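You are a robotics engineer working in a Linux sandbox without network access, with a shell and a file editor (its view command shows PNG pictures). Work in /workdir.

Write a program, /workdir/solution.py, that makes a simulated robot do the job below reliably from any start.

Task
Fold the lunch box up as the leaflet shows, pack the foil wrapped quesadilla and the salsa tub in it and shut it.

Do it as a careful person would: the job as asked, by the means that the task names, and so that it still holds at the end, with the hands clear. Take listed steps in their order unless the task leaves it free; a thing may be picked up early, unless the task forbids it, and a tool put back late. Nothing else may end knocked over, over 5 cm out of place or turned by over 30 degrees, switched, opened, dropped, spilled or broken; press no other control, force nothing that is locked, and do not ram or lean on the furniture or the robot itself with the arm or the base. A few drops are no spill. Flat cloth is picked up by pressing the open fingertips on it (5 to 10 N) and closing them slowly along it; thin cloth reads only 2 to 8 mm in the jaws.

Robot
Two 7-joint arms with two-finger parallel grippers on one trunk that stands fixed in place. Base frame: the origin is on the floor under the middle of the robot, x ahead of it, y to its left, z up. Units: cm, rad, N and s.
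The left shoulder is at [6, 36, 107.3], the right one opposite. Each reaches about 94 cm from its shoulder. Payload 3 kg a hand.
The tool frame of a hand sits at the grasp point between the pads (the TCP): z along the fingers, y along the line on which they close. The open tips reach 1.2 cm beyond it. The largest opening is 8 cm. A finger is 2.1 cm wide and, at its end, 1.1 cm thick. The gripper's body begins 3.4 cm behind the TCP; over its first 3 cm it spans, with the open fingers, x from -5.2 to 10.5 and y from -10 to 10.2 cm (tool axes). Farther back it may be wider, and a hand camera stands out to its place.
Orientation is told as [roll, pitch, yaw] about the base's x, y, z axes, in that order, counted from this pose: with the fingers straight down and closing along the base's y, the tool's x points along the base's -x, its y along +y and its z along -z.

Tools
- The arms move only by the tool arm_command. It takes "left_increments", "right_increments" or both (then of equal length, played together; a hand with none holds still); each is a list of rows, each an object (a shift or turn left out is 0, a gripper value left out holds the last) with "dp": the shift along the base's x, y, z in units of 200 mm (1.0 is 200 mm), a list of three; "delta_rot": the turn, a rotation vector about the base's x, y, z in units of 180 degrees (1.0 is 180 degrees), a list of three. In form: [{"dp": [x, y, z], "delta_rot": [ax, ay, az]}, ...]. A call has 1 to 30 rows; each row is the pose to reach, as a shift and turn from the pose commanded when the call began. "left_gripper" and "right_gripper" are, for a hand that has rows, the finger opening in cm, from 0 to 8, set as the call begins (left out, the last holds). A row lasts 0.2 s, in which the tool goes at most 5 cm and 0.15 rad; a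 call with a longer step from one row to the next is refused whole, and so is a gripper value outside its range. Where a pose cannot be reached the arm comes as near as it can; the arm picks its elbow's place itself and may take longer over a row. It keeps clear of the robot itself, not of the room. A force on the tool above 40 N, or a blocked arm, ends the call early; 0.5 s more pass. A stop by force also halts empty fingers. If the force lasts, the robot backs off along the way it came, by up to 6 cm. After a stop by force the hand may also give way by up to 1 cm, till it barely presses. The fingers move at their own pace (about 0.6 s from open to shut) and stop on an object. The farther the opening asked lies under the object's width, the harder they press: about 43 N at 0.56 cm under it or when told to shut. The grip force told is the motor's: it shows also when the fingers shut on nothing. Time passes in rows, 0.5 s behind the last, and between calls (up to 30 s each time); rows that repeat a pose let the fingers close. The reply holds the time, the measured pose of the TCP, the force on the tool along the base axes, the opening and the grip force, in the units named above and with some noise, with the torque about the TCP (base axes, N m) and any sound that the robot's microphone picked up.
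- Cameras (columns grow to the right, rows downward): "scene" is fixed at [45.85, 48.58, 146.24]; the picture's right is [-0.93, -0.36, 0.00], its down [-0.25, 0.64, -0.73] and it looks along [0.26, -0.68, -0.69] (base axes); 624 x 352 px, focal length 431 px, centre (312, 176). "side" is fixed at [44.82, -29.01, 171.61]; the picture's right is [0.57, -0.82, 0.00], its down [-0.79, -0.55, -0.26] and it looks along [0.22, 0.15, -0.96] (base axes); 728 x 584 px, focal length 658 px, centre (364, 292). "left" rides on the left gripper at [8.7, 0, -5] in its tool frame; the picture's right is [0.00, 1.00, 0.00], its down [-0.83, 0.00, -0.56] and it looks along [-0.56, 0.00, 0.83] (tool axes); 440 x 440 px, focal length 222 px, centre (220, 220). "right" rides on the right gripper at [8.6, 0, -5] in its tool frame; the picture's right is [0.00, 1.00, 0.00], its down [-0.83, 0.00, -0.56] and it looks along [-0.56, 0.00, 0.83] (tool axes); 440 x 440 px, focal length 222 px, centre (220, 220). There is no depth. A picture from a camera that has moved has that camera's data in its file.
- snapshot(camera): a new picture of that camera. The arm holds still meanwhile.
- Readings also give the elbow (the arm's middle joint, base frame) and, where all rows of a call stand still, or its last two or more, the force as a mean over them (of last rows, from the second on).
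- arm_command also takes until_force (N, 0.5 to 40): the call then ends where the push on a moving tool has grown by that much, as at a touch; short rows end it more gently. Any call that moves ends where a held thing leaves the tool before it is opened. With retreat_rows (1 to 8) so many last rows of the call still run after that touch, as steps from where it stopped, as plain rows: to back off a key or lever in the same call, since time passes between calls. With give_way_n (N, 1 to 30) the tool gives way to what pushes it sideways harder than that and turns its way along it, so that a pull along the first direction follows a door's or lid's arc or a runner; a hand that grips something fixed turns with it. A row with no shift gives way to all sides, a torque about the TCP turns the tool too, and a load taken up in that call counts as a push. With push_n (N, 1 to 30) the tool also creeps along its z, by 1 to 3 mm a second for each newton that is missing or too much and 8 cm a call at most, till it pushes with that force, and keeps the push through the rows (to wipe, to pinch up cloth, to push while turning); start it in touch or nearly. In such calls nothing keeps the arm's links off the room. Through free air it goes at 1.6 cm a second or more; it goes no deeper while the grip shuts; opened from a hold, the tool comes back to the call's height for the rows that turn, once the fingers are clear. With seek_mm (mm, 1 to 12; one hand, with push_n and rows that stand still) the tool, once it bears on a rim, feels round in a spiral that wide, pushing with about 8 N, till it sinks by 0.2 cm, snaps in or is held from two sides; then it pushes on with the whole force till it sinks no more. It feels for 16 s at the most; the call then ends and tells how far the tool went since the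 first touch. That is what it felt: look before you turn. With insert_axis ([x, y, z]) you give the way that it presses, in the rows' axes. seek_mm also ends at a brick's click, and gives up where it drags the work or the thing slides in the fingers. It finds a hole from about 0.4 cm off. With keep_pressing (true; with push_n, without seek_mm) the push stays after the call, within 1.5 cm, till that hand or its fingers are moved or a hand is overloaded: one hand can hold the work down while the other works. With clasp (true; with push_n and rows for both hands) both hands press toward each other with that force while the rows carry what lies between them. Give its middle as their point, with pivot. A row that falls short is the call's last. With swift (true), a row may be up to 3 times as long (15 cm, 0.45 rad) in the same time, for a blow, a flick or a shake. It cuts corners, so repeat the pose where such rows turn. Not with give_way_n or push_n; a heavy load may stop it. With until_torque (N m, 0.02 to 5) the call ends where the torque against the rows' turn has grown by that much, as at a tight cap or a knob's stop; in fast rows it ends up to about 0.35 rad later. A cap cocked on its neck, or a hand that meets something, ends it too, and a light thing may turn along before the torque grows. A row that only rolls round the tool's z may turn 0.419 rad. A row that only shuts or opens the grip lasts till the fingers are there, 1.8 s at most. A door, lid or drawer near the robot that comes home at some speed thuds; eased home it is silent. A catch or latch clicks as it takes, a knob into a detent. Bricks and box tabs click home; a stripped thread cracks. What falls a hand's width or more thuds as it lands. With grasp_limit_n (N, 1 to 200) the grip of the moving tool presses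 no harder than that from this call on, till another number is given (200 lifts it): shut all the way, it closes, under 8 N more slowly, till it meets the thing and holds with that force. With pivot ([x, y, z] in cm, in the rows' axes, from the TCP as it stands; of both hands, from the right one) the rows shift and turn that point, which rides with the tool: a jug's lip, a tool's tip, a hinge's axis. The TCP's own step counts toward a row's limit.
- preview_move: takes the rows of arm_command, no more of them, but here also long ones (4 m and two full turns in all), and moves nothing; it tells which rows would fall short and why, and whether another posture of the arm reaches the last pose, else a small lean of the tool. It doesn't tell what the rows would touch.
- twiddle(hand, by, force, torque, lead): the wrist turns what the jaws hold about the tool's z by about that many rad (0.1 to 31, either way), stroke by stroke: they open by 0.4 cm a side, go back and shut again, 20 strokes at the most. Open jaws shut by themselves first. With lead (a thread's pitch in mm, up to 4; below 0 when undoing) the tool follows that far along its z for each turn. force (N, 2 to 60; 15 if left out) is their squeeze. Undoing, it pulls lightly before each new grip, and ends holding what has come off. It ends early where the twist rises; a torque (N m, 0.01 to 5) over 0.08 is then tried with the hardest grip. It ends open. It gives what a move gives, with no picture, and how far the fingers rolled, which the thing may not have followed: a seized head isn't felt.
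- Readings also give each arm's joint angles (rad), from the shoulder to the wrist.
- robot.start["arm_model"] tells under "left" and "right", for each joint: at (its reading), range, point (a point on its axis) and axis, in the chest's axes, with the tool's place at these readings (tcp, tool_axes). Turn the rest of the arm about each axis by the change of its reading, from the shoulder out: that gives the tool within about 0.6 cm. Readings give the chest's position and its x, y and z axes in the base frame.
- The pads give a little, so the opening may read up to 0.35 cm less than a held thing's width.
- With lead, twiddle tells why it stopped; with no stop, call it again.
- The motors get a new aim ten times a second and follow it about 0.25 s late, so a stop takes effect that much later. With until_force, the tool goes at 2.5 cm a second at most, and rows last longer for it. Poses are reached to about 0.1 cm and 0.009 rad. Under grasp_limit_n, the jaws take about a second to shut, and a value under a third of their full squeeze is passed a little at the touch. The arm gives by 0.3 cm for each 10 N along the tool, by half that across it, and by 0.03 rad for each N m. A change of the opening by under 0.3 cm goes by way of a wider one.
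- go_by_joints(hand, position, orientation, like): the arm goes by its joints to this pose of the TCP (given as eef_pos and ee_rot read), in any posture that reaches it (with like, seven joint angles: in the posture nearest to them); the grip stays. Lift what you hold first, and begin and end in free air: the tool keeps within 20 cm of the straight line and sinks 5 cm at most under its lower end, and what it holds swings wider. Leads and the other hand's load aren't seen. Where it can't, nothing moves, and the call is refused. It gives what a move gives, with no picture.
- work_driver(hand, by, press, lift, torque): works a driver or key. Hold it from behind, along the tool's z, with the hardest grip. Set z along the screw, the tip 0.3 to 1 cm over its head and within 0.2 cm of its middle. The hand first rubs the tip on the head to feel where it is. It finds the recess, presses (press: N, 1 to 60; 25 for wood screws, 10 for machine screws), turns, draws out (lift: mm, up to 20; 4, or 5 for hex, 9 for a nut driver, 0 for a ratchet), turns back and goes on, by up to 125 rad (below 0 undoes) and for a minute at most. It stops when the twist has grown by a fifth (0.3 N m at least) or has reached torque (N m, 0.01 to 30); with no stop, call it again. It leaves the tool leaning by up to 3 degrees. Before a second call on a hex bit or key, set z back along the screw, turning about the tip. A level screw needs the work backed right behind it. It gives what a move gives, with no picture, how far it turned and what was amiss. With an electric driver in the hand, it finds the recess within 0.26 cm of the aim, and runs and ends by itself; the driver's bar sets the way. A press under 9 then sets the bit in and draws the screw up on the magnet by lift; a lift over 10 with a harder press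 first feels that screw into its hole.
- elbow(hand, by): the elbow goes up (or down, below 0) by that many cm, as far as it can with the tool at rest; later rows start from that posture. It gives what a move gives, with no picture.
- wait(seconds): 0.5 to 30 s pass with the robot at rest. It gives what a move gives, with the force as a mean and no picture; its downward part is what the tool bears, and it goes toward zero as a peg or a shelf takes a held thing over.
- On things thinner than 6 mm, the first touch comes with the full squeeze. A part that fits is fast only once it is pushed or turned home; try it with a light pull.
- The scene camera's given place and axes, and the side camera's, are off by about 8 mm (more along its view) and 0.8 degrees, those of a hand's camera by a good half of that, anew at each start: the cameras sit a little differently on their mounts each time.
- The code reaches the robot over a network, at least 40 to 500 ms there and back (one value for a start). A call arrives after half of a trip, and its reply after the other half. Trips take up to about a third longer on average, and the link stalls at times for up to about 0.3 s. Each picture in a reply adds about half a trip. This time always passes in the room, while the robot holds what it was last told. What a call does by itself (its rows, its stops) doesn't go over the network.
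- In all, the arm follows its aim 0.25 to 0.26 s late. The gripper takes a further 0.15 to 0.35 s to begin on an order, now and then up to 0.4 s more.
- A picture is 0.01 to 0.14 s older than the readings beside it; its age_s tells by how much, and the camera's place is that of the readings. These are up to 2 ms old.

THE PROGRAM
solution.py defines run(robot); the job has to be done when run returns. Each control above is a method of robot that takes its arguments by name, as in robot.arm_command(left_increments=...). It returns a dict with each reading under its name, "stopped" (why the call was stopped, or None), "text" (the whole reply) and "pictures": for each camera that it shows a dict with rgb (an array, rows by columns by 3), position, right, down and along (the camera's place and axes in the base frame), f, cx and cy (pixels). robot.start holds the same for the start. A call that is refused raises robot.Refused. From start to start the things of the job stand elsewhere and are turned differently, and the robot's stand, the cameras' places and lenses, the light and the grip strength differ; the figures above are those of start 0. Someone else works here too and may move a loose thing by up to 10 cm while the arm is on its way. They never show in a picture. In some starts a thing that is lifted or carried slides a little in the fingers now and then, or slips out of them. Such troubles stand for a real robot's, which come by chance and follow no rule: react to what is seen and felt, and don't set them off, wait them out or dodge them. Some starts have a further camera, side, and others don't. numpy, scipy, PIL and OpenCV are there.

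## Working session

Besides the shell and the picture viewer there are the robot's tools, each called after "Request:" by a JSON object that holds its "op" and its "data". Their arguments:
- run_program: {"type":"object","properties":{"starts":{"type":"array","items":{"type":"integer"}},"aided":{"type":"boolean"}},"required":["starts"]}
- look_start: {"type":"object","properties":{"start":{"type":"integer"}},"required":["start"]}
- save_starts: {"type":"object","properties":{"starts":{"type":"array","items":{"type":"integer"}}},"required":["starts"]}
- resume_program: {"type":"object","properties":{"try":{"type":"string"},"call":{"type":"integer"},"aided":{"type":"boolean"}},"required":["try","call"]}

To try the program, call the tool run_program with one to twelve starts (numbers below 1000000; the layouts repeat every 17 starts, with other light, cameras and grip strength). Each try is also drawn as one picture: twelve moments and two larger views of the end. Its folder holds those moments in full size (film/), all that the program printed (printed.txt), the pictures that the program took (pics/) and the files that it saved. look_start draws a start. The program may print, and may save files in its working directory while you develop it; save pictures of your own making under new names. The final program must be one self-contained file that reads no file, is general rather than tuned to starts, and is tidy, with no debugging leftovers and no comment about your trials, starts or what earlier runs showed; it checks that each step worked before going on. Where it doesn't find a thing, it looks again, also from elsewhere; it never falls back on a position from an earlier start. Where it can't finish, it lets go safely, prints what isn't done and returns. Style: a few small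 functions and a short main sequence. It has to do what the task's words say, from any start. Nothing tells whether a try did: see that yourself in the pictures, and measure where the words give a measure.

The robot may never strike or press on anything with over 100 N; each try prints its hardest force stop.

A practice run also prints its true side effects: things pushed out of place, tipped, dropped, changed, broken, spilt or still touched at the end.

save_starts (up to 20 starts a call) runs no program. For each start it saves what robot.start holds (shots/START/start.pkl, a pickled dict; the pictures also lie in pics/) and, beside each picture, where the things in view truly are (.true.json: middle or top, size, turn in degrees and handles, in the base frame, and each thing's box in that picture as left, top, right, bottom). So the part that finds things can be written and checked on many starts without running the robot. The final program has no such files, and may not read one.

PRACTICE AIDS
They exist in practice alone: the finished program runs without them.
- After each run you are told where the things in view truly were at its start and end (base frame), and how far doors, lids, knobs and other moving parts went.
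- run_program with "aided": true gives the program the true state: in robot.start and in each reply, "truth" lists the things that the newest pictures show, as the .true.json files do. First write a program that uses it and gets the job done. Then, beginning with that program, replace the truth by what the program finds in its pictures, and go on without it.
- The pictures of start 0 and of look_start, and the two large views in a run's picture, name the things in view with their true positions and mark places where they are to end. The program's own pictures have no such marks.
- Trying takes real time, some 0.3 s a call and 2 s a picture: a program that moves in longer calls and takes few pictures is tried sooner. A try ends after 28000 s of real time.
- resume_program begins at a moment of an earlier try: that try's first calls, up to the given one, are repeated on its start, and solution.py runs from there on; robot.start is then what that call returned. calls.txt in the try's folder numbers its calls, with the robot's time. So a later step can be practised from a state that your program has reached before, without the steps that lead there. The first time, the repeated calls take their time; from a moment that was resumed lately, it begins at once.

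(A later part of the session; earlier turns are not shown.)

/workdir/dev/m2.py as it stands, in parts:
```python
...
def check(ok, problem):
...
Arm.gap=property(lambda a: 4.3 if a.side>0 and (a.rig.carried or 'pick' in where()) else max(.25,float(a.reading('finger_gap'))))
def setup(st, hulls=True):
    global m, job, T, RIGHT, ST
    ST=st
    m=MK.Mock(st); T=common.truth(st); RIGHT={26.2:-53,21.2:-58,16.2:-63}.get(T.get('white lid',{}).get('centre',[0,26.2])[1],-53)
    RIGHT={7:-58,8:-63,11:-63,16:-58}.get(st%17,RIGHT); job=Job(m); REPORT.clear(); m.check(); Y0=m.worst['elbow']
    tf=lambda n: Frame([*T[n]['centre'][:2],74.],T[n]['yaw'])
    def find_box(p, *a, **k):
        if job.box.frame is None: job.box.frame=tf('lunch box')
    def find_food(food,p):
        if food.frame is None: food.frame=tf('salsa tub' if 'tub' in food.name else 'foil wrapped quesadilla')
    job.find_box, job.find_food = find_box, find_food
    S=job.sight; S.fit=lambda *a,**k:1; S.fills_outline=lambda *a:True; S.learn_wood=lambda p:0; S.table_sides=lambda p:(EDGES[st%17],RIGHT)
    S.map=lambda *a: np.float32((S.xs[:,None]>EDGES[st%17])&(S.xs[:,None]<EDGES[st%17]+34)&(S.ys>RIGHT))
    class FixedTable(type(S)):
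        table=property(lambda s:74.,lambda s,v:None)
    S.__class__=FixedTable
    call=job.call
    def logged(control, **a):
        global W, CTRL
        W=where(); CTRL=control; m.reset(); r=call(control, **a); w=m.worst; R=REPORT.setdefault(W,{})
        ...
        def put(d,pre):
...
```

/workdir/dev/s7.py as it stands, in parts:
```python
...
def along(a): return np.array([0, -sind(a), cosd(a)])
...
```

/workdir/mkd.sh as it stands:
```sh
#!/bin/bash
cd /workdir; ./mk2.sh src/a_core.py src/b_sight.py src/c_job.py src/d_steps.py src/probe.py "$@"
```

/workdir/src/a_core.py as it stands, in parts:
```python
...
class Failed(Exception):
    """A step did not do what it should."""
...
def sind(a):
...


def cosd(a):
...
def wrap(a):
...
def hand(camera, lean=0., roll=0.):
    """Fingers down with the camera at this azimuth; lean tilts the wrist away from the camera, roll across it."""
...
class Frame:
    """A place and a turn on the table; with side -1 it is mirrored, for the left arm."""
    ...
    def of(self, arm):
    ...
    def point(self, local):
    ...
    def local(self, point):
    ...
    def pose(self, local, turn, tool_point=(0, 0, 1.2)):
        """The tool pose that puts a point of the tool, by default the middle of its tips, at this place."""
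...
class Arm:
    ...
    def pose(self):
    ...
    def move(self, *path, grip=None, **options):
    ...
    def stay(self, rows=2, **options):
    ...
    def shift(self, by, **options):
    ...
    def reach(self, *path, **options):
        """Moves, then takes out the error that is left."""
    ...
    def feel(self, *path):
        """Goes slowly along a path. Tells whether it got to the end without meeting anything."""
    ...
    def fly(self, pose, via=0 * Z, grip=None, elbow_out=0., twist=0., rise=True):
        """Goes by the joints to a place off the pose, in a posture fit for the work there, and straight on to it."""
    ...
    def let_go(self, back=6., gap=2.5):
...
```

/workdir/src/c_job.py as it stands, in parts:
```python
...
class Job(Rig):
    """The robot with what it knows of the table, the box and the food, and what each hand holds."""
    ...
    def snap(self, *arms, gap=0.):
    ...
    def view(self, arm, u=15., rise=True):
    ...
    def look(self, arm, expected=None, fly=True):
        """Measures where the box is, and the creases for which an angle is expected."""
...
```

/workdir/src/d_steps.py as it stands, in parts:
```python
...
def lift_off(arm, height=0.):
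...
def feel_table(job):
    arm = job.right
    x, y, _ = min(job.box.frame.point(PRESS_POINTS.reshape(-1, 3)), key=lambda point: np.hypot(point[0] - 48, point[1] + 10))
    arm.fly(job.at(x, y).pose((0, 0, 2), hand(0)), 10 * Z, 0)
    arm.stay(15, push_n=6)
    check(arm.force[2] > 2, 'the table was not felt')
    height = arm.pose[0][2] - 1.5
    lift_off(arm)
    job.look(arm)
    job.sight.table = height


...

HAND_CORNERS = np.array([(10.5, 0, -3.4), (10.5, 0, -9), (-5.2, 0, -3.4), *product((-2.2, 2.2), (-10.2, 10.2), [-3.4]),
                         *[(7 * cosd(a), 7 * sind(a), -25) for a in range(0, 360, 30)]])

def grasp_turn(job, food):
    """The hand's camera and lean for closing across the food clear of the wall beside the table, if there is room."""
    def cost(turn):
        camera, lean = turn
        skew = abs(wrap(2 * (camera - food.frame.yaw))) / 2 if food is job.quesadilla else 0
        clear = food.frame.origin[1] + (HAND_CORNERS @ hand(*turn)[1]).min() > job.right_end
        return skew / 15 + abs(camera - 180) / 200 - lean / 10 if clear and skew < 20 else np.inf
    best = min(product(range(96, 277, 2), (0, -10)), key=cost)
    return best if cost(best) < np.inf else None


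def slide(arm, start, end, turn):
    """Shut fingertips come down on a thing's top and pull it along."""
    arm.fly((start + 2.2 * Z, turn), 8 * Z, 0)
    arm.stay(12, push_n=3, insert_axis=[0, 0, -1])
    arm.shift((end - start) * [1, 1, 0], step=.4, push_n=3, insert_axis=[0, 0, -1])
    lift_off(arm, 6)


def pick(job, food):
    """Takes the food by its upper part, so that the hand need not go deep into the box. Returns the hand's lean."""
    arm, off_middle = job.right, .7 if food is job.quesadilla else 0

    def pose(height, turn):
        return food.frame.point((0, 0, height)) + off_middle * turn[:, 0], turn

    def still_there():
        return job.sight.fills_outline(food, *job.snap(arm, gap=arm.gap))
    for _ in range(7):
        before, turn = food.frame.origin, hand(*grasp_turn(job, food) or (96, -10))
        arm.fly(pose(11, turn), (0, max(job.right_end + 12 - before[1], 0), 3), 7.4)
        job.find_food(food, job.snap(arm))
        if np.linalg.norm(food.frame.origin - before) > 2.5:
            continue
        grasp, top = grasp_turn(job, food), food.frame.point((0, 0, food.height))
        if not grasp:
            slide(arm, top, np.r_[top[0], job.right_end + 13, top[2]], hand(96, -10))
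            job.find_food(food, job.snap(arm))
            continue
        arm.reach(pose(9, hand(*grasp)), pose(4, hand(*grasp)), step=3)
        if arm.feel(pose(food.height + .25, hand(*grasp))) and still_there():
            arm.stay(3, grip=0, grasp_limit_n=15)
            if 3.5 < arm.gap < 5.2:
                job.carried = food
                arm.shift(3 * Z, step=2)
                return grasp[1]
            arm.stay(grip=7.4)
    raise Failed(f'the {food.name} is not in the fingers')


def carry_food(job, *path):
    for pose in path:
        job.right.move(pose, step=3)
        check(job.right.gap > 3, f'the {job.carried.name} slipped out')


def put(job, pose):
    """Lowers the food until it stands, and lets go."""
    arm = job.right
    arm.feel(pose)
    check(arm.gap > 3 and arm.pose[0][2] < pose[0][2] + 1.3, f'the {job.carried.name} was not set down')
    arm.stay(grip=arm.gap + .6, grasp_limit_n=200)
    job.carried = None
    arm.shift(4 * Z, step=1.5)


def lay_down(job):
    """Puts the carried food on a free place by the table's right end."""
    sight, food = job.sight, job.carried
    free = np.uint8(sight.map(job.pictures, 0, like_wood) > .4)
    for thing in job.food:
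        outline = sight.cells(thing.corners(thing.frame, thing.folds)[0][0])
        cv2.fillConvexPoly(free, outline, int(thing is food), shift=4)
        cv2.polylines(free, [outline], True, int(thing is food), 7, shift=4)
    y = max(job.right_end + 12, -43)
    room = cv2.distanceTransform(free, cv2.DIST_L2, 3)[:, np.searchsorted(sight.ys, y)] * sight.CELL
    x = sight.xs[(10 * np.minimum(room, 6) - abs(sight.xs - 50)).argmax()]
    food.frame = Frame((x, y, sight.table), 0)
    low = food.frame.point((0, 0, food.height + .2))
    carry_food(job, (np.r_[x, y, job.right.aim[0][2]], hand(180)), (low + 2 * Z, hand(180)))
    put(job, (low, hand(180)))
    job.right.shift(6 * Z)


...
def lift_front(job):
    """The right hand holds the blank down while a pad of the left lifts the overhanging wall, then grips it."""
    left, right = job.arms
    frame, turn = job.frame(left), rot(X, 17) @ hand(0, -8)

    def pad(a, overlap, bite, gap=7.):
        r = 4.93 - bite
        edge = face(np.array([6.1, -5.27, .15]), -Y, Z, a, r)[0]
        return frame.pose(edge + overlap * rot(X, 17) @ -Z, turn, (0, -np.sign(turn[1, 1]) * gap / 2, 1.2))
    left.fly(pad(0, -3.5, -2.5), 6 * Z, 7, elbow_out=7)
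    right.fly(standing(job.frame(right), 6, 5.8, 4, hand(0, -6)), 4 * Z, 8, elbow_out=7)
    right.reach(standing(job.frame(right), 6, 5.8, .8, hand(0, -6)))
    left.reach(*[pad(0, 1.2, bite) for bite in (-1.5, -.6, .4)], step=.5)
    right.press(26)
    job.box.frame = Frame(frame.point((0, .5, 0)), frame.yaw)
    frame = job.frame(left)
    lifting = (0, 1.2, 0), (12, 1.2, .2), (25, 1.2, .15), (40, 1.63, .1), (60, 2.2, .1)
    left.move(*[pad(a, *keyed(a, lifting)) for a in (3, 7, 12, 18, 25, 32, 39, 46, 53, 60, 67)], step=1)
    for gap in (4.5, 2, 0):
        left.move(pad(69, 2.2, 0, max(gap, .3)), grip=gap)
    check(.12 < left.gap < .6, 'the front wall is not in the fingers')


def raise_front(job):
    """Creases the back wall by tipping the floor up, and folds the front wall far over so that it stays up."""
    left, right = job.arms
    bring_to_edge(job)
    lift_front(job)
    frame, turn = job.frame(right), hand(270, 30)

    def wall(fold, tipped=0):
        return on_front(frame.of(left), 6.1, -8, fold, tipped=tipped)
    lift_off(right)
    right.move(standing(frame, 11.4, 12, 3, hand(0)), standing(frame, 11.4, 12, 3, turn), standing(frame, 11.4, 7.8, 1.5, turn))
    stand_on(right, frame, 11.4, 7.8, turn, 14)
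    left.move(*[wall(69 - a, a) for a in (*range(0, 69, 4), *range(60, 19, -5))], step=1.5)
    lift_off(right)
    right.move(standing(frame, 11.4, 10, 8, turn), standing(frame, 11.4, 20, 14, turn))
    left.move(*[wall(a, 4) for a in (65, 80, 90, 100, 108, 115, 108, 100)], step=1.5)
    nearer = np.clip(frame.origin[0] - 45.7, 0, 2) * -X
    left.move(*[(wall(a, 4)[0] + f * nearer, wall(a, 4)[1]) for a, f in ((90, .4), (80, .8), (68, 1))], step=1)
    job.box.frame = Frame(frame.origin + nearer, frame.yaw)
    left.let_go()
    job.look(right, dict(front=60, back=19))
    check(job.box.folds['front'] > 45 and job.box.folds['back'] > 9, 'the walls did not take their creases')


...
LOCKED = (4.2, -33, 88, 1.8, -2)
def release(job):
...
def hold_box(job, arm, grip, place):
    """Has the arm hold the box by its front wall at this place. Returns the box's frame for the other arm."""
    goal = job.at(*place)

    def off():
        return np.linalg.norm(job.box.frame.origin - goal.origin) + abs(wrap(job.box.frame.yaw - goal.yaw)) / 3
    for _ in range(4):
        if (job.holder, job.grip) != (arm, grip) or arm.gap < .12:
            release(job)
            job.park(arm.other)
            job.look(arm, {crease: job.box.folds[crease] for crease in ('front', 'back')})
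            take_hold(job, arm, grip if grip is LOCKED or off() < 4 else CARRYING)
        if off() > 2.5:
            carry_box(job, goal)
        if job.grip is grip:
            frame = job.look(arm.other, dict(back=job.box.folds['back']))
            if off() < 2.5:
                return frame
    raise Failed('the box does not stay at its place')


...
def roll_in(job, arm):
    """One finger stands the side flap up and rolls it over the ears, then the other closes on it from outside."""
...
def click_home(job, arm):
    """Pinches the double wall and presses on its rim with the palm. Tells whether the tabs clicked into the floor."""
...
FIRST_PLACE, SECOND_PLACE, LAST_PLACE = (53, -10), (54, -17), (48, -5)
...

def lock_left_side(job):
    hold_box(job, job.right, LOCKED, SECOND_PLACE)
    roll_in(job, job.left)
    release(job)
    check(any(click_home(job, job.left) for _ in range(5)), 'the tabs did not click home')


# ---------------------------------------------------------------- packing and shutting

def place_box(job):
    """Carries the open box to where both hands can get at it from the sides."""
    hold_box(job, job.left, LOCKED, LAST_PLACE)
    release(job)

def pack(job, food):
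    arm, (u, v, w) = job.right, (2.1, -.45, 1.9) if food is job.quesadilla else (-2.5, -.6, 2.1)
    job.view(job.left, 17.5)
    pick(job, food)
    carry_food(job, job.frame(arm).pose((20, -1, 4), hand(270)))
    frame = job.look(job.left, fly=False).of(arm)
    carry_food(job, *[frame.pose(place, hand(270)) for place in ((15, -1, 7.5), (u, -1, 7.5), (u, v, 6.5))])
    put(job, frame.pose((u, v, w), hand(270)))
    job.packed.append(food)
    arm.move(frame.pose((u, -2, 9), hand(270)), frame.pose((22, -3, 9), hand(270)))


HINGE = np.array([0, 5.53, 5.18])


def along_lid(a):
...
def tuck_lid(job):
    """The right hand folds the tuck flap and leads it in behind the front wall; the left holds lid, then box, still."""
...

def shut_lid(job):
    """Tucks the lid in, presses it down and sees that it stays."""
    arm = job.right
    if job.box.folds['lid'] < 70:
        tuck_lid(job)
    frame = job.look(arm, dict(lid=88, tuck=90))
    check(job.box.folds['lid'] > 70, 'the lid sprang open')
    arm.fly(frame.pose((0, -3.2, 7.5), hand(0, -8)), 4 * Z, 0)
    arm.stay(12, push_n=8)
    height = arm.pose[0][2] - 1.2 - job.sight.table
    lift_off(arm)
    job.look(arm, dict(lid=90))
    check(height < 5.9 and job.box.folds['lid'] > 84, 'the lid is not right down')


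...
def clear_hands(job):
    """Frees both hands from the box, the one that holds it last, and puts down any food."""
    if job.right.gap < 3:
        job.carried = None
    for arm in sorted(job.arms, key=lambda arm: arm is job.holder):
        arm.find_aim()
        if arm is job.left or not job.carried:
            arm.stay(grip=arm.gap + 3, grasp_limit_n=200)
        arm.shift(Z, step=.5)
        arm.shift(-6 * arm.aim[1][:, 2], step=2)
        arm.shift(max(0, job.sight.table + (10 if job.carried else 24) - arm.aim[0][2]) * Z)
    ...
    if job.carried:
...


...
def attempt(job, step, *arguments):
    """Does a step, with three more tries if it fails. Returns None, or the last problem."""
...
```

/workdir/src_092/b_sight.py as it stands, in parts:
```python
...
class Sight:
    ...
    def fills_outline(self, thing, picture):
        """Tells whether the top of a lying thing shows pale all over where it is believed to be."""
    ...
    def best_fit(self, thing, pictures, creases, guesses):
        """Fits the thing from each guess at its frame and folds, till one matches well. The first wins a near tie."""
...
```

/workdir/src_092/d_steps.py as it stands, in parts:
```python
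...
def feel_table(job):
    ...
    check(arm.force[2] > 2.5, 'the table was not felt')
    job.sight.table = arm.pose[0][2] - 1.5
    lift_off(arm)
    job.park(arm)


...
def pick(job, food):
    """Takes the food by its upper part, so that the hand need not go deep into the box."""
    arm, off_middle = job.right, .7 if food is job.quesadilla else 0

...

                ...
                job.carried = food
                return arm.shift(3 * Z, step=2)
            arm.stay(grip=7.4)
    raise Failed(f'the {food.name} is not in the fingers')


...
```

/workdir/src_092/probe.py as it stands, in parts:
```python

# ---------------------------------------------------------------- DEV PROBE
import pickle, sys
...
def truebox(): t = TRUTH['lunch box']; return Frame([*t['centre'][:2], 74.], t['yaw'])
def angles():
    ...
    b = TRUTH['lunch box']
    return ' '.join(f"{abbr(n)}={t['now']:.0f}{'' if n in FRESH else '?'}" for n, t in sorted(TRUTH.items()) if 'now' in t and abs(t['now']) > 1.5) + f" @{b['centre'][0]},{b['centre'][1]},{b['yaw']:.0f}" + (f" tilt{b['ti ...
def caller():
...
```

```bash
cd /workdir; cat > /tmp/ed.py <<'E'
def sub(path, old, new, count=1):
    s=open(path).read(); assert s.count(old)>=1, (path, old); open(path,'w').write(s.replace(old,new,count))
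def cut(path, first, until, new):
    s=open(path).read(); i=s.index(first); j=s.index(until,i+1) if until else len(s); open(path,'w').write(s[:i]+new+s[j:])
A,B,C,D=[f'/workdir/src/{n}.py' for n in ('a_core','b_sight','c_job','d_steps')]
E
cp /tmp/ed.py dev/ed.py
python3 - <<'E'
exec(open('/workdir/dev/ed.py').read())
sub(D,'''    height = arm.pose[0][2] - 1.5
    lift_off(arm)
    job.look(arm)
    job.sight.table = height
''','''    job.sight.table = arm.pose[0][2] - 1.5
    lift_off(arm)
    job.look(arm)
''')
sub(D,''' deep into the box. Returns the hand's lean."""''',''' deep into the box."""''')
sub(D,'''                arm.shift(3 * Z, step=2)
                return grasp[1]
''','''                return arm.shift(3 * Z, step=2)
''')
sub(D,'''def carry_food(job, *path):''','''def level(job, camera):
    """The turn of the hand with its camera at this azimuth that keeps the carried food level."""
    return hand(camera, np.degrees(np.arcsin(job.right.aim[1][2, 0])))


def carry_food(job, *path):''')
sub(D,'''def put(job, pose):
    """Lowers the food until it stands, and lets go."""
    arm = job.right
    arm.feel(pose)
    check(arm.gap > 3 and arm.pose[0][2] < pose[0][2] + 1.3,''','''def put(job, *path):
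    """Lowers the food until it stands, and lets go."""
    arm = job.right
    arm.feel(*path)
    check(arm.gap > 3 and arm.pose[0][2] < path[-1][0][2] + 1.3,''')
sub(D,'''    low = food.frame.point((0, 0, food.height + .2))
    carry_food(job, (np.r_[x, y, job.right.aim[0][2]], hand(180)), (low + 2 * Z, hand(180)))
    put(job, (low, hand(180)))
''','''    low, turn = food.frame.point((0, 0, food.height + .2)), level(job, 180)
    carry_food(job, (np.r_[x, y, job.right.aim[0][2]], turn), (low + 2 * Z, turn))
    put(job, (low, turn))
''')
sub(D,'''    check(.12 < left.gap < .6, 'the front wall is not in the fingers')
''','''    check(.12 < left.gap < .9, 'the front wall is not in the fingers')
    job.holder = left
''')
sub(D,'''    job.box.frame = Frame(frame.origin + nearer, frame.yaw)
    left.let_go()
''','''    job.box.frame = Frame(frame.origin + nearer, frame.yaw)
    release(job)
''')
sub(D,'''        if (job.holder, job.grip) != (arm, grip) or arm.gap < .12:''','''        if (job.holder, job.grip) != (arm, grip):''')
cut(D,'def lock_left_side','# ------','''def lock_left_side(job):
    """The tabs drag on the floor here, so the hand first pinches them into place with a slight lift."""
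    arm = job.left
    hold_box(job, job.right, LOCKED, SECOND_PLACE)
    roll_in(job, arm)
    release(job)
    arm.shift(.4 * Z, step=.1, grip=.85)
    arm.stay(grip=1.4)
    check(any(click_home(job, arm) for _ in range(5)), 'the tabs did not click home')


''')
cut(D,'def pack(job','HINGE =','''def pack(job, food):
    """The quesadilla goes right up to the back wall, which leaves room for the tuck flap in front of it."""
    arm, (u, v, w) = job.right, (2.1, .1, 1.2) if food is job.quesadilla else (-2.5, -.3, 2.1)
    job.view(job.left, 17.5)
    pick(job, food)
    turn = level(job, 270)
    carry_food(job, job.frame(arm).pose((20, -1, 4), turn))
    frame = job.look(job.left, fly=False).of(arm)
    carry_food(job, *[frame.pose(place, turn) for place in ((15, -.9, 7.5), (u, -.9, 7.5))])
    put(job, *[frame.pose(place, turn) for place in ((u, -.9, w + .6), (u, v, w + .5), (u, v, w))])
    job.packed.append(food)
    arm.move(frame.pose((u, -2, 9), turn), frame.pose((22, -3, 9), turn))


''')
cut(D,'def shut_lid','# ------','''def see_lid_down(job):
    box = job.box
    job.view(job.right)
    guesses = [(box.frame, {**box.folds, 'lid': a, 'tuck': 90}) for a in (92, 60, 40, 20, 0)]
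    check(job.sight.best_fit(box, job.snap(job.right), (), guesses) > .5 and box.folds['lid'] > 70, 'the lid sprang open')


def shut_lid(job):
    """Tucks the lid in, presses it down, feels its height and sees that it stays."""
    arm = job.right
    if job.box.folds['lid'] < 70:
        tuck_lid(job)
    see_lid_down(job)
    arm.fly(job.frame(arm).pose((0, -3.2, 7.5), hand(0, -8)), 4 * Z, 0)
    arm.stay(14, push_n=8)
    height = arm.pose[0][2] - 1.2 - job.sight.table
    lift_off(arm)
    check(height < 5.7, 'the lid is not right down')
    see_lid_down(job)


''')
sub(D,'''        if arm is job.left or not job.carried:
            arm.stay(grip=arm.gap + 3, grasp_limit_n=200)''','''        if arm.gap > .12 and (arm is job.left or not job.carried):
            arm.stay(grip=arm.gap + 2.5, grasp_limit_n=200)''')
sub('/workdir/src/probe.py',''' + (f" tilt{b['tilt']}" if b['tilt'] else '')''',''' + (f" tilt{b['tilt']}" if b['tilt'] else '') + foods()
def foods():
    o = ''
    for n, k in (('foil wrapped quesadilla', 'Q'), ('salsa tub', 'T')):
        if n in FRESH:
            l = truebox().local(np.array(TRUTH[n]['centre']))
            if abs(l[0]) < 9 and abs(l[1]) < 7: o += f' {k}({l[0]:.1f},{l[1]:.1f},{l[2]:.1f})'
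            elif STEP[0] in (1, 2, 12, 13): o += f" {k}{TRUTH[n]['centre']}{TRUTH[n]['yaw']:.0f}"
    return o''')
E
grep -n "grasp_limit" src/*.py | cut -c1-150; python3 dev/m2.py 8,10,7 0 13 2>&1 | grep -E "ymin|arms=|lim|err|Error|pack|total" | cut -c1-200
```

```text
src/a_core.py:249:        self.stay(grip=gap, grasp_limit_n=200)
src/d_steps.py:118:            arm.stay(3, grip=0, grasp_limit_n=15)
src/d_steps.py:142:    arm.stay(grip=arm.gap + .6, grasp_limit_n=200)
src/d_steps.py:590:    arm.move(*[frame.pose(crease + (-2.5, -.2, 0), turn)] * 6, step=.5, grip=0, grasp_limit_n=15)
src/d_steps.py:596:    arm.stay(grip=5, grasp_limit_n=200)
src/d_steps.py:685:            arm.stay(grip=arm.gap + 2.5, grasp_limit_n=200)
AttributeError: 'tuple' object has no attribute 'any'
```

```bash
cd /workdir; python3 - <<'E'
exec(open('/workdir/dev/ed.py').read())
sub(D,'''        if arm.gap > .12 and (arm is job.left or not job.carried):
            arm.stay(grip=arm.gap + 2.5, grasp_limit_n=200)''','''        if arm is job.left or not job.carried:
            arm.stay(grip=arm.gap + 2.5 if arm.gap > .12 else 0, grasp_limit_n=200)''')
sub(D,'''(0, max(job.right_end + 12 - before[1], 0), 3), 7.4)''','''3 * Z + max(job.right_end + 12 - before[1], 0) * Y, 7.4)''')
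sub('/workdir/dev/m2.py','''    S=job.sight; S.fit=''','''    S=job.sight; S.best_fit=lambda *a,**k:1; S.fit=''')
sub('/workdir/dev/m2.py','''def setup(''','''_slide=slide
def slide(arm,start,end,turn):
    _slide(arm,start,end,turn); arm.rig.quesadilla.frame=Frame((*end[:2],74),arm.rig.quesadilla.frame.yaw)
def setup(''')
E
python3 dev/m2.py 8,10,7 0 13 2>&1 | grep -E "ymin|arms=|lim|err|Error|pack|total|feel_t|slide|put" | cut -c1-200
```

```text
    8 fold_ear:7<fold_left_ears:3 arms=3.6 hand l7; j6=0.0;
    8 fold_ear:9<fold_left_ears:3 arms=3.6 hand l7; j6=0.0;
    8 start_back_ear:6<crease_left_flap:4 arms=3.6 fork l6; j6=0.02;
8 12 pack 19 calls 26 s
    8 put:3<pack:9 r bbox/LID=0.1;
    8 put:7<pack:9 r bbox/LID=0.1;
8 13 pack 19 calls 26 s
    8 pick:20<pack:4 j6=0.11;
    8 pick:21<pack:4 j6=0.07;
    8 pick:22<pack:4 j6=0.07;
    8 pick:25<pack:4 j6=0.1;
    8 carry_food:2<pack:6 j6=0.02;
    8 carry_food:2<pack:8 j6=0.08;
    8 pack:11 j6=0.1;
right end -63 total 355 526
    10 view:2<look:3 arms=2.2 fork fork;
    10 pick:11<set_aside:3 lim=0.09 r 4;
    10 fold_ear:7<fold_left_ears:3 arms=3.6 hand l7; j6=0.0;
    10 fold_ear:9<fold_left_ears:3 arms=3.6 hand l7; j6=0.0;
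    10 start_back_ear:6<crease_left_flap:4 arms=3.6 fork l6; j6=0.02;
10 12 pack 33 calls 43 s
    10 put:3<pack:9 r bbox/LID=0.1;
    10 put:7<pack:9 r bbox/LID=0.1;
10 13 pack 19 calls 25 s
right end -53 total 379 558
    7 fold_ear:7<fold_left_ears:3 arms=3.6 hand l7; j6=0.0;
    7 fold_ear:9<fold_left_ears:3 arms=3.6 hand l7; j6=0.0;
    7 start_back_ear:6<crease_left_flap:4 arms=3.6 fork l6; j6=0.02;
7 12 pack 19 calls 26 s
    7 put:3<pack:9 r bbox/LID=0.1;
    7 put:7<pack:9 r bbox/LID=0.1;
7 13 pack 19 calls 26 s
    7 pick:11<pack:4 lim=0.02 r 4;
    7 pick:20<pack:4 j6=0.03;
    7 pick:25<pack:4 j6=0.09;
    7 carry_food:2<pack:6 ymin=-58.7; j6=0.01;
    7 carry_food:2<pack:8 j6=0.08;
    7 pack:11 j6=0.1;
right end -58 total 345 508
```

```bash
cd /workdir; python3 - <<'E'
exec(open('/workdir/dev/ed.py').read())
cut(D,'HAND_CORNERS =','def carry_food','''def grasp_turn(job, food):
    """The turn of the hand that closes across the food and keeps clear of the wall beside the table, or None."""
    outline = np.array([(10.5, 0), *product((-2.2, 2.2), (-10.2, 10.2)), *[(7 * cosd(a), 7 * sind(a)) for a in range(0, 360, 30)]])

    def cost(camera):
        skew = abs(wrap(2 * (camera - food.frame.yaw))) / 2 if food is job.quesadilla else 0
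        clear = food.frame.origin[1] + (outline @ hand(camera)[1, :2]).min() > job.right_end
        return skew / 15 + abs(camera - 180) / 200 if clear and skew < 20 else np.inf
    camera = min(range(96, 277), key=cost)
    return hand(camera) if cost(camera) < np.inf else None


def slide(arm, start, by, turn, **posture):
    """Shut fingertips come down on a thing's top and pull it along."""
    arm.fly((start + 2.4 * Z, turn), 8 * Z, 0, **posture)
    arm.stay(12, push_n=3, insert_axis=[0, 0, -1])
    arm.shift(by, step=.4, push_n=3, insert_axis=[0, 0, -1])
    lift_off(arm, 8)


def pick(job, food):
    """Takes the food by its upper part, so that the hand need not go deep into the box."""
    arm, off_middle = job.right, .7 if food is job.quesadilla else 0

    def pose(height, turn):
        return food.frame.point((0, 0, height)) + off_middle * turn[:, 0], turn

    def still_there():
        return job.sight.fills_outline(food, *job.snap(arm, gap=arm.gap))
    for _ in range(8):
        before, turn = food.frame.origin, grasp_turn(job, food)
        cramped = max(job.right_end + 12 - before[1], 0) * Y
        place, turn = pose(11, hand(100) if turn is None else turn)
        arm.fly((place + cramped, turn), 3 * Z, 7.4)
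        job.find_food(food, job.snap(arm))
        turn = grasp_turn(job, food)
        if np.linalg.norm(food.frame.origin - before) > 2.5:
            continue
        if turn is None:
            slide(arm, food.frame.point((0, 0, food.height)), cramped + Y, hand(96, -10), elbow_out=None)
            job.find_food(food, job.snap(arm))
            continue
        arm.reach(pose(11, turn), pose(4, turn), step=3)
        if arm.feel(pose(food.height + .25, turn)) and still_there():
            arm.stay(3, grip=0, grasp_limit_n=15)
            if 3.5 < arm.gap < 5.2:
                job.carried = food
                return arm.shift(3 * Z, step=2)
            arm.stay(grip=7.4)
    raise Failed(f'the {food.name} is not in the fingers')


''')
sub(D,"low, turn = food.frame.point((0, 0, food.height + .2)), level(job, 180)","low, turn = food.frame.point((0, 0, food.height + .2)), hand(180)")
sub(D,"    turn = level(job, 270)\n","    turn = hand(270)\n")
cut('/workdir/dev/m2.py','_slide=slide','def setup(','''_slide=slide
def slide(arm,start,by,turn,**k):
    _slide(arm,start,by,turn,**k); f=min(arm.rig.food,key=lambda f:np.linalg.norm(f.frame.origin-start)); f.frame=Frame(f.frame.origin+by,f.frame.yaw)
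''')
E
python3 dev/m2.py 8,10,7,16,11 0 13 2>&1 | grep -E "ymin|arms=|lim|err|Error|pack|total|feel_t|slide|put" | grep -v -E "ear|bbox/LID" | cut -c1-200;  V=1 python3 dev/m2.py 10 0 0 | tail -12 | cut -c1-200
```

```text
8 12 pack 19 calls 26 s
8 13 pack 32 calls 44 s
    8 slide:2<pick:19 j6=0.14;
    8 slide:3<pick:19 j6=0.14;
    8 slide:4<pick:19 j6=0.13;
    8 lift_off:1<slide:5 j6=0.14;
right end -63 total 368 545
    10 view:2<look:3 arms=2.2 fork fork;
    10 pick:13<set_aside:3 lim=0.09 r 4;
    10 pick:22<set_aside:3 lim=0.09 r 4; j6=0.04;
10 12 pack 32 calls 43 s
10 13 pack 19 calls 25 s
right end -53 total 378 558
7 12 pack 19 calls 26 s
7 13 pack 32 calls 43 s
    7 pick:13<pack:4 lim=0.05 r 4;
    7 slide:2<pick:19 lim=0.05 r 4; j6=0.06; speed=-0.78;
    7 slide:3<pick:19 j6=0.06;
    7 slide:4<pick:19 j6=0.04;
    7 lift_off:1<slide:5 lim=0.08 r 4; j6=0.0;
    7 lift_off:3<slide:5 lim=0.05 r 4; speed=-0.79;
    7 pick:22<pack:4 lim=0.05 r 4; j6=0.02;
    7 pick:23<pack:4 j6=0.01;
    7 pick:24<pack:4 j6=0.04;
    7 pick:27<pack:4 lim=0.08 r 4; j6=0.01;
    7 carry_food:2<pack:6 j6=0.08;
right end -58 total 358 526
    16 put:3<lay_down:14 j6=0.12;
    16 put:5<lay_down:14 j6=0.12;
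16 12 pack 19 calls 26 s
    16 pick:22<pack:4 j6=0.14;
    16 pick:23<pack:4 j6=0.08;
    16 pick:24<pack:4 j6=0.08;
    16 pick:27<pack:4 j6=0.12;
16 13 pack 19 calls 26 s
right end -58 total 354 526
    11 view:2<look:3 arms=2.4 fork fork;
11 12 pack 19 calls 26 s
11 13 pack 19 calls 26 s
right end -63 total 355 523
       survey:8<get_bearings:2 ar l [ 50.    9.  103.2] q[ 0.6 -0.  -0.1  2.2 -0.   1.  -2.6] r [ 50.  -29.  103.2] q[ 0.5 -0.3 -0.4  2.5 -0.1  0.9 -2.9] 19.7 -51.0
       survey:8<get_bearings:2 ar l [ 50.    9.  103.2] q[ 0.6 -0.  -0.   2.2 -0.   1.  -1. ] r [ 50.  -29.  103.2] q[ 0.3 -0.3 -0.2  2.5 -0.1  0.9 -1.4] 20.1 -50.8
       feel_table:3<get_bearings:5 ar r [ 50.  -29.  103.2] q[ 0.3 -0.3 -0.2  2.5 -0.1  0.9 -1.4] 20.1 -49.4
       feel_table:3<get_bearings:5 go r [52.5 -5.5 87.2] q[ 0.6  0.3  0.   2.2  0.   0.6 -1. ] 4.1 -48.3
       feel_table:3<get_bearings:5 ar r [52.5 -5.5 77.2] q[ 0.6  0.6  0.   2.2  0.   0.4 -1. ] 5.1 -36.1
       feel_table:4<get_bearings:5 ar r [52.5 -5.5 77.2] q[ 0.6  0.6  0.   2.2  0.   0.4 -1. ] 7.4 -34.0
       lift_off:1<feel_table:7 ar r [52.5 -5.5 78.8] q[ 0.6  0.5  0.   2.2  0.   0.4 -1. ] 6.9 -34.5
       view:2<look:3 ar r [52.5 -5.5 98.2] q[ 0.6  0.1  0.   2.1  0.   0.9 -1. ] 2.2 -40.3
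       view:2<look:3 go r [ 55.8 -37.2  98.2] q[-0.  -0.   0.   2.4  0.   0.8 -1.6] 5.4 -48.2
10 0 get_bearings 23 calls 31 s
    10 view:2<look:3 arms=2.2 fork fork;
right end -53 total 23 31
```

```bash
cd /workdir; python3 - <<'E'
exec(open('/workdir/dev/ed.py').read())
sub(D,"np.hypot(point[0] - 48, point[1] + 10)","np.hypot(point[0] - 48, point[1] + 20)")
sub(D,"cramped + Y, hand(96, -10)","cramped + (np.clip(44 - before[0], 0, 6), 1, 0), hand(96, -10)")
E
python3 dev/m2.py 0,1,2,3,4,5,6,7,8,9,10,11,12,13,14,15,16 0 0 2>&1 | grep -E "ymin|arms=|lim|err|Error|feel_t" | cut -c1-200;python3 dev/m2.py 7 13 13 2>&1 | cut -c1-200
cat > src/x1.py <<'E'
def run(robot):
    job = Job(robot); attempt(job, get_bearings)
    food = min(job.food, key=lambda f: f.frame.origin[1])
    def test(job): pick(job, food); lay_down(job); job.find_food(food, job.snap(job.right))
    attempt(job, test)
E
./mkd.sh src/x1.py
```

```text
    8 feel_table:3<get_bearings:5 j6=0.13;
    8 feel_table:4<get_bearings:5 j6=0.13;
    8 lift_off:1<feel_table:7 j6=0.14;
7 13 pack 32 calls 44 s
    7 pick:13<pack:4 lim=0.06 r 4;
    7 slide:2<pick:19 lim=0.05 r 4; j6=0.06; speed=-0.78;
    7 slide:3<pick:19 j6=0.06;
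    7 slide:4<pick:19 j6=0.0;
    7 lift_off:1<slide:5 j6=0.1;
    7 lift_off:3<slide:5 speed=-0.56;
    7 pick:22<pack:4 j6=0.12;
    7 pick:23<pack:4 j6=0.07;
    7 pick:24<pack:4 j6=0.07;
    7 pick:27<pack:4 j6=0.11;
right end -58 total 358 527
```

Request:
{"op": "run_program", "data": {"starts": [7,8,10], "aided": true}}

```text
start 7: the program ran to its end; ended at 215 s after 127 calls; force stops 0; side effects: none; picture: runs/093_start7/film.png
truly, at the start (base frame, cm): lunch box middle [38.1, -20.1, 74.1], turned -79.0 degrees; foil wrapped quesadilla middle [51.6, -40.3, 74.8], turned -141.0 degrees; lunch box inside top [38.5, -20.0, 74.3], turned -79.0 degrees; salsa tub middle [36.2, -51.5, 75.0], turned -162.0 degrees; lunch box left lid wing middle [51.6, -8.2, 74.1], turned to 0.0 degrees (shut 90.0, open 0.0); lunch box left back ear middle [43.7, -8.5, 74.1], turned to 0.0 degrees (shut 90.0, open 0.0); lunch box lid middle [53.3, -17.1, 74.1], turned to -0.0 degrees (shut 90.0, open 0.0); lunch box back wall middle [45.8, -18.6, 74.1], turned to -0.0 degrees (shut 90.0, open 0.0); lunch box left outer wall middle [36.0, -9.4, 74.1], turned to -0.0 degrees (shut 90.0, open 0.0); lunch box left wall top middle [35.4, -6.6, 74.1], turned to 0.0 degrees (shut 90.0, open 0.0); lunch box left inner wall middle [34.9, -3.8, 74.1], turned to 0.0 degrees (shut 90.0, open 0.0); lunch box tuck flap middle [60.4, -15.7, 74.1], turned to -0.0 degrees (shut 90.0, open 0.0); lunch box leaflet middle [75.2, -2.0, 87.3], turned -74.0 degrees; lunch box left front ear middle [28.6, -11.5, 74.1], turned to -0.0 degrees (shut 90.0, open 0.0); lunch box right lid wing middle [55.1, -25.9, 74.1], turned to 0.0 degrees (shut 90.0, open 0.0); lunch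 box right back ear middle [47.7, -28.7, 74.1], turned to 0.0 degrees (shut 90.0, open 0.0)
truly, at the end (base frame, cm): lunch box middle [38.1, -20.1, 74.2], turned -79.0 degrees; foil wrapped quesadilla middle [51.6, -40.3, 74.8], turned -141.0 degrees; lunch box inside top [38.5, -20.0, 74.3], turned -79.0 degrees; salsa tub middle [36.2, -51.5, 75.0], turned -162.0 degrees; lunch box right inner wall middle [41.4, -36.4, 74.2], turned to -0.0 degrees (shut 90.0, open 0.0); lunch box right wall top middle [40.8, -33.6, 74.2], turned to -0.0 degrees (shut 90.0, open 0.0); lunch box right front ear middle [32.6, -31.7, 74.1], turned to -0.0 degrees (shut 90.0, open 0.0); lunch box right outer wall middle [40.3, -30.8, 74.2], turned to 0.0 degrees (shut 90.0, open 0.0); lunch box right back ear middle [47.7, -28.7, 74.2], turned to 0.1 degrees (shut 90.0, open 0.0); lunch box front wall middle [30.5, -21.6, 74.2], turned to -0.0 degrees (shut 90.0, open 0.0); red lid middle [50.6, 21.2, 75.2], turned 90.0 degrees; lunch box right lid wing middle [55.2, -25.9, 74.2], turned to 0.1 degrees (shut 90.0, open 0.0); green lid middle [41.8, 21.2, 75.2], turned 90.0 degrees; lunch box back wall middle [45.8, -18.6, 74.2], turned to -0.0 degrees (shut 90.0, open 0.0); lunch box left lid wing middle [51.6, -8.2, 74.2], turned to 0.0 degrees (shut 90.0, open 0.0); lunch box leaflet middle [75.2, -2.0, 87.3], turned -74.0 degrees
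truly, parts that move: lunch box left lid wing turns from 90 (shut) to 0 (open) degrees: 0 at the start, 0 to 0 on the way, 0 at the end; lunch box left back ear turns from 90 (shut) to 0 (open) degrees: 0 at the start, 0 to 0 on the way, -0 at the end; lunch box lid turns from 90 (shut) to 0 (open) degrees: -0 at the start, -0 to -0 on the way, -0 at the end; lunch box back wall turns from 90 (shut) to 0 (open) degrees: -0 at the start, -0 to -0 on the way, -0 at the end; lunch box left outer wall turns from 90 (shut) to 0 (open) degrees: -0 at the start, -0 to -0 on the way, -0 at the end; lunch box left wall top turns from 90 (shut) to 0 (open) degrees: 0 at the start, 0 to 0 on the way, 0 at the end; lunch box left inner wall turns from 90 (shut) to 0 (open) degrees: 0 at the start, 0 to 0 on the way, -0 at the end; lunch box tuck flap turns from 90 (shut) to 0 (open) degrees: -0 at the start, -0 to -0 on the way, 0 at the end

start 8: the program ran to its end; ended at 85 s after 52 calls; force stops 0; side effects: none; picture: runs/093_start8/film.png
truly, at the start (base frame, cm): lunch box middle [50.5, -14.7, 74.1], turned -134.0 degrees; foil wrapped quesadilla middle [42.0, -39.7, 74.8], turned 109.0 degrees; lunch box inside top [50.8, -15.0, 74.3], turned -134.0 degrees; salsa tub middle [47.0, -58.0, 75.0], turned -121.0 degrees; lunch box left front ear middle [52.0, -2.0, 74.1], turned to -0.0 degrees (shut 90.0, open 0.0); lunch box front wall middle [44.9, -9.4, 74.1], turned to 0.0 degrees (shut 90.0, open 0.0); lunch box left outer wall middle [58.0, -6.8, 74.1], turned to -0.0 degrees (shut 90.0, open 0.0); lunch box left wall top middle [60.0, -4.7, 74.1], turned to 0.0 degrees (shut 90.0, open 0.0); lunch box left inner wall middle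 [62.0, -2.7, 74.1], turned to 0.0 degrees (shut 90.0, open 0.0); lunch box right front ear middle [37.9, -16.9, 74.1], turned to -0.0 degrees (shut 90.0, open 0.0); lunch box left back ear middle [63.1, -12.6, 74.1], turned to 0.0 degrees (shut 90.0, open 0.0); lunch box back wall middle [56.2, -20.1, 74.1], turned to -0.0 degrees (shut 90.0, open 0.0); lunch box right outer wall middle [43.0, -22.6, 74.1], turned to -0.0 degrees (shut 90.0, open 0.0); green lid middle [46.8, 16.2, 75.2], turned 90.0 degrees; lunch box right wall top middle [41.0, -24.7, 74.1], turned to 0.0 degrees (shut 90.0, open 0.0); red lid middle [55.6, 16.2, 75.2], turned 90.0 degrees
truly, at the end (base frame, cm): lunch box middle [50.5, -14.7, 74.2], turned -134.0 degrees; foil wrapped quesadilla middle [42.0, -39.7, 74.8], turned 109.0 degrees; lunch box inside top [50.8, -15.0, 74.3], turned -134.0 degrees; salsa tub middle [53.8, -43.0, 75.0], turned -119.0 degrees; lunch box right lid wing middle [55.5, -32.0, 74.2], turned to -0.0 degrees (shut 90.0, open 0.0); lunch box right back ear middle [49.0, -27.4, 74.2], turned to 0.0 degrees (shut 90.0, open 0.0); lunch box tuck flap middle [66.9, -30.4, 74.2], turned to -0.0 degrees (shut 90.0, open 0.0); lunch box lid middle [61.7, -25.4, 74.2], turned to -0.0 degrees (shut 90.0, open 0.0); lunch box right inner wall middle [39.0, -26.8, 74.2], turned to -0.0 degrees (shut 90.0, open 0.0); lunch box right wall top middle [41.0, -24.7, 74.2], turned to 0.4 degrees (shut 90.0, open 0.0); lunch box right outer wall middle [43.0, -22.6, 74.2], turned to -0.0 degrees (shut 90.0, open 0.0); lunch box back wall middle [56.1, -20.1, 74.2], turned to 0.0 degrees (shut 90.0, open 0.0); green lid middle [46.8, 16.2, 75.2], turned 90.0 degrees; red lid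 middle [55.6, 16.2, 75.2], turned 90.0 degrees; lunch box left lid wing middle [68.0, -18.9, 74.2], turned to -0.0 degrees (shut 90.0, open 0.0); lunch box left front ear middle [52.0, -2.0, 74.2], turned to -0.0 degrees (shut 90.0, open 0.0)
truly, parts that move: lunch box left front ear turns from 90 (shut) to 0 (open) degrees: -0 at the start, -0 to -0 on the way, -0 at the end; lunch box front wall turns from 90 (shut) to 0 (open) degrees: 0 at the start, 0 to 0 on the way, -0 at the end; lunch box left outer wall turns from 90 (shut) to 0 (open) degrees: -0 at the start, -0 to -0 on the way, 0 at the end; lunch box left wall top turns from 90 (shut) to 0 (open) degrees: 0 at the start, 0 to 0 on the way, -0 at the end; lunch box left inner wall turns from 90 (shut) to 0 (open) degrees: 0 at the start, 0 to 0 on the way, -0 at the end; lunch box right front ear turns from 90 (shut) to 0 (open) degrees: -0 at the start, -0 to -0 on the way, 0 at the end; lunch box left back ear turns from 90 (shut) to 0 (open) degrees: 0 at the start, 0 to 0 on the way, -0 at the end; lunch box back wall turns from 90 (shut) to 0 (open) degrees: -0 at the start, -0 to -0 on the way, 0 at the end

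start 10: the program ran to its end; ended at 104 s after 53 calls; force stops 0; side effects: none; picture: runs/093_start10/film.png
truly, at the start (base frame, cm): lunch box middle [53.8, -22.2, 74.1], turned -13.0 degrees; foil wrapped quesadilla middle [48.8, -44.0, 74.8], turned -19.0 degrees; lunch box inside top [53.9, -21.9, 74.3], turned -13.0 degrees; salsa tub middle [38.9, -34.1, 75.0], turned 96.0 degrees; lunch box left lid wing middle [48.6, -5.0, 74.1], turned to 0.0 degrees (shut 90.0, open 0.0); lunch box left back ear middle [45.6, -12.4, 74.1], turned to 0.0 degrees (shut 90.0, open 0.0); lunch box lid middle [57.4, -7.2, 74.1], turned to -0.0 degrees (shut 90.0, open 0.0); lunch box back wall middle [55.6, -14.6, 74.1], turned to -0.0 degrees (shut 90.0, open 0.0); lunch box tuck flap middle [59.0, -0.1, 74.1], turned to -0.0 degrees (shut 90.0, open 0.0); lunch box left outer wall middle [43.2, -19.7, 74.1], turned to -0.0 degrees (shut 90.0, open 0.0); lunch box left wall top middle [40.4, -19.1, 74.1], turned to 0.0 degrees (shut 90.0, open 0.0); lunch box left inner wall middle [37.6, -18.4, 74.1], turned to 0.0 degrees (shut 90.0, open 0.0); lunch box right lid wing middle [66.2, -9.2, 74.1], turned to 0.0 degrees (shut 90.0, open 0.0); lunch box right back ear middle [65.6, -17.1, 74.1], turned to 0.0 degrees (shut 90.0, open 0.0); lunch box left front ear middle [42.1, -27.3, 74.1], turned to -0.0 degrees (shut 90.0, open 0.0); lunch box front wall middle [52.0, -29.8, 74.1], turned to 0.0 degrees (shut 90.0, open 0.0)
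truly, at the end (base frame, cm): lunch box middle [53.8, -22.2, 74.2], turned -13.0 degrees; foil wrapped quesadilla middle [53.1, -40.6, 74.8], turned 0.0 degrees; lunch box inside top [53.9, -21.9, 74.3], turned -13.0 degrees; salsa tub middle [38.9, -34.1, 75.0], turned 96.0 degrees; lunch box front wall middle [52.0, -29.8, 74.2], turned to -0.0 degrees (shut 90.0, open 0.0); lunch box right front ear middle [62.0, -32.1, 74.2], turned to -0.0 degrees (shut 90.0, open 0.0); lunch box left front ear middle [42.1, -27.3, 74.2], turned to -0.0 degrees (shut 90.0, open 0.0); lunch box right outer wall middle [64.4, -24.7, 74.2], turned to 0.0 degrees (shut 90.0, open 0.0); lunch box right wall top middle [67.2, -25.4, 74.2], turned to -0.0 degrees (shut 90.0, open 0.0); lunch box left outer wall middle [43.2, -19.7, 74.2], turned to -0.0 degrees (shut 90.0, open 0.0); lunch box right inner wall middle [70.0, -26.1, 74.2], turned to -0.0 degrees (shut 90.0, open 0.0); lunch box left wall top middle [40.4, -19.1, 74.2], turned to 0.5 degrees (shut 90.0, open 0.0); lunch box back wall middle [55.6, -14.6, 74.2], turned to 0.0 degrees (shut 90.0, open 0.0); lunch box left inner wall middle [37.6, -18.4, 74.2], turned to -0.0 degrees (shut 90.0, open 0.0); lunch box right back ear middle [65.6, -17.1, 74.2], turned to 0.0 degrees (shut 90.0, open 0.0); lunch box left back ear middle [45.6, -12.4, 74.2], turned to 0.0 degrees (shut 90.0, open 0.0)
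truly, parts that move: lunch box left lid wing turns from 90 (shut) to 0 (open) degrees: 0 at the start, 0 to 0 on the way, -0 at the end; lunch box left back ear turns from 90 (shut) to 0 (open) degrees: 0 at the start, 0 to 0 on the way, 0 at the end; lunch box lid turns from 90 (shut) to 0 (open) degrees: -0 at the start, -0 to -0 on the way, -0 at the end; lunch box back wall turns from 90 (shut) to 0 (open) degrees: -0 at the start, -0 to -0 on the way, 0 at the end; lunch box tuck flap turns from 90 (shut) to 0 (open) degrees: -0 at the start, -0 to -0 on the way, -0 at the end; lunch box left outer wall turns from 90 (shut) to 0 (open) degrees: -0 at the start, -0 to -0 on the way, -0 at the end; lunch box left wall top turns from 90 (shut) to 0 (open) degrees: 0 at the start, 0 to 0.5 on the way, 0.5 at the end; lunch box left inner wall turns from 90 (shut) to 0 (open) degrees: 0 at the start, 0 to 0 on the way, -0 at the end
```

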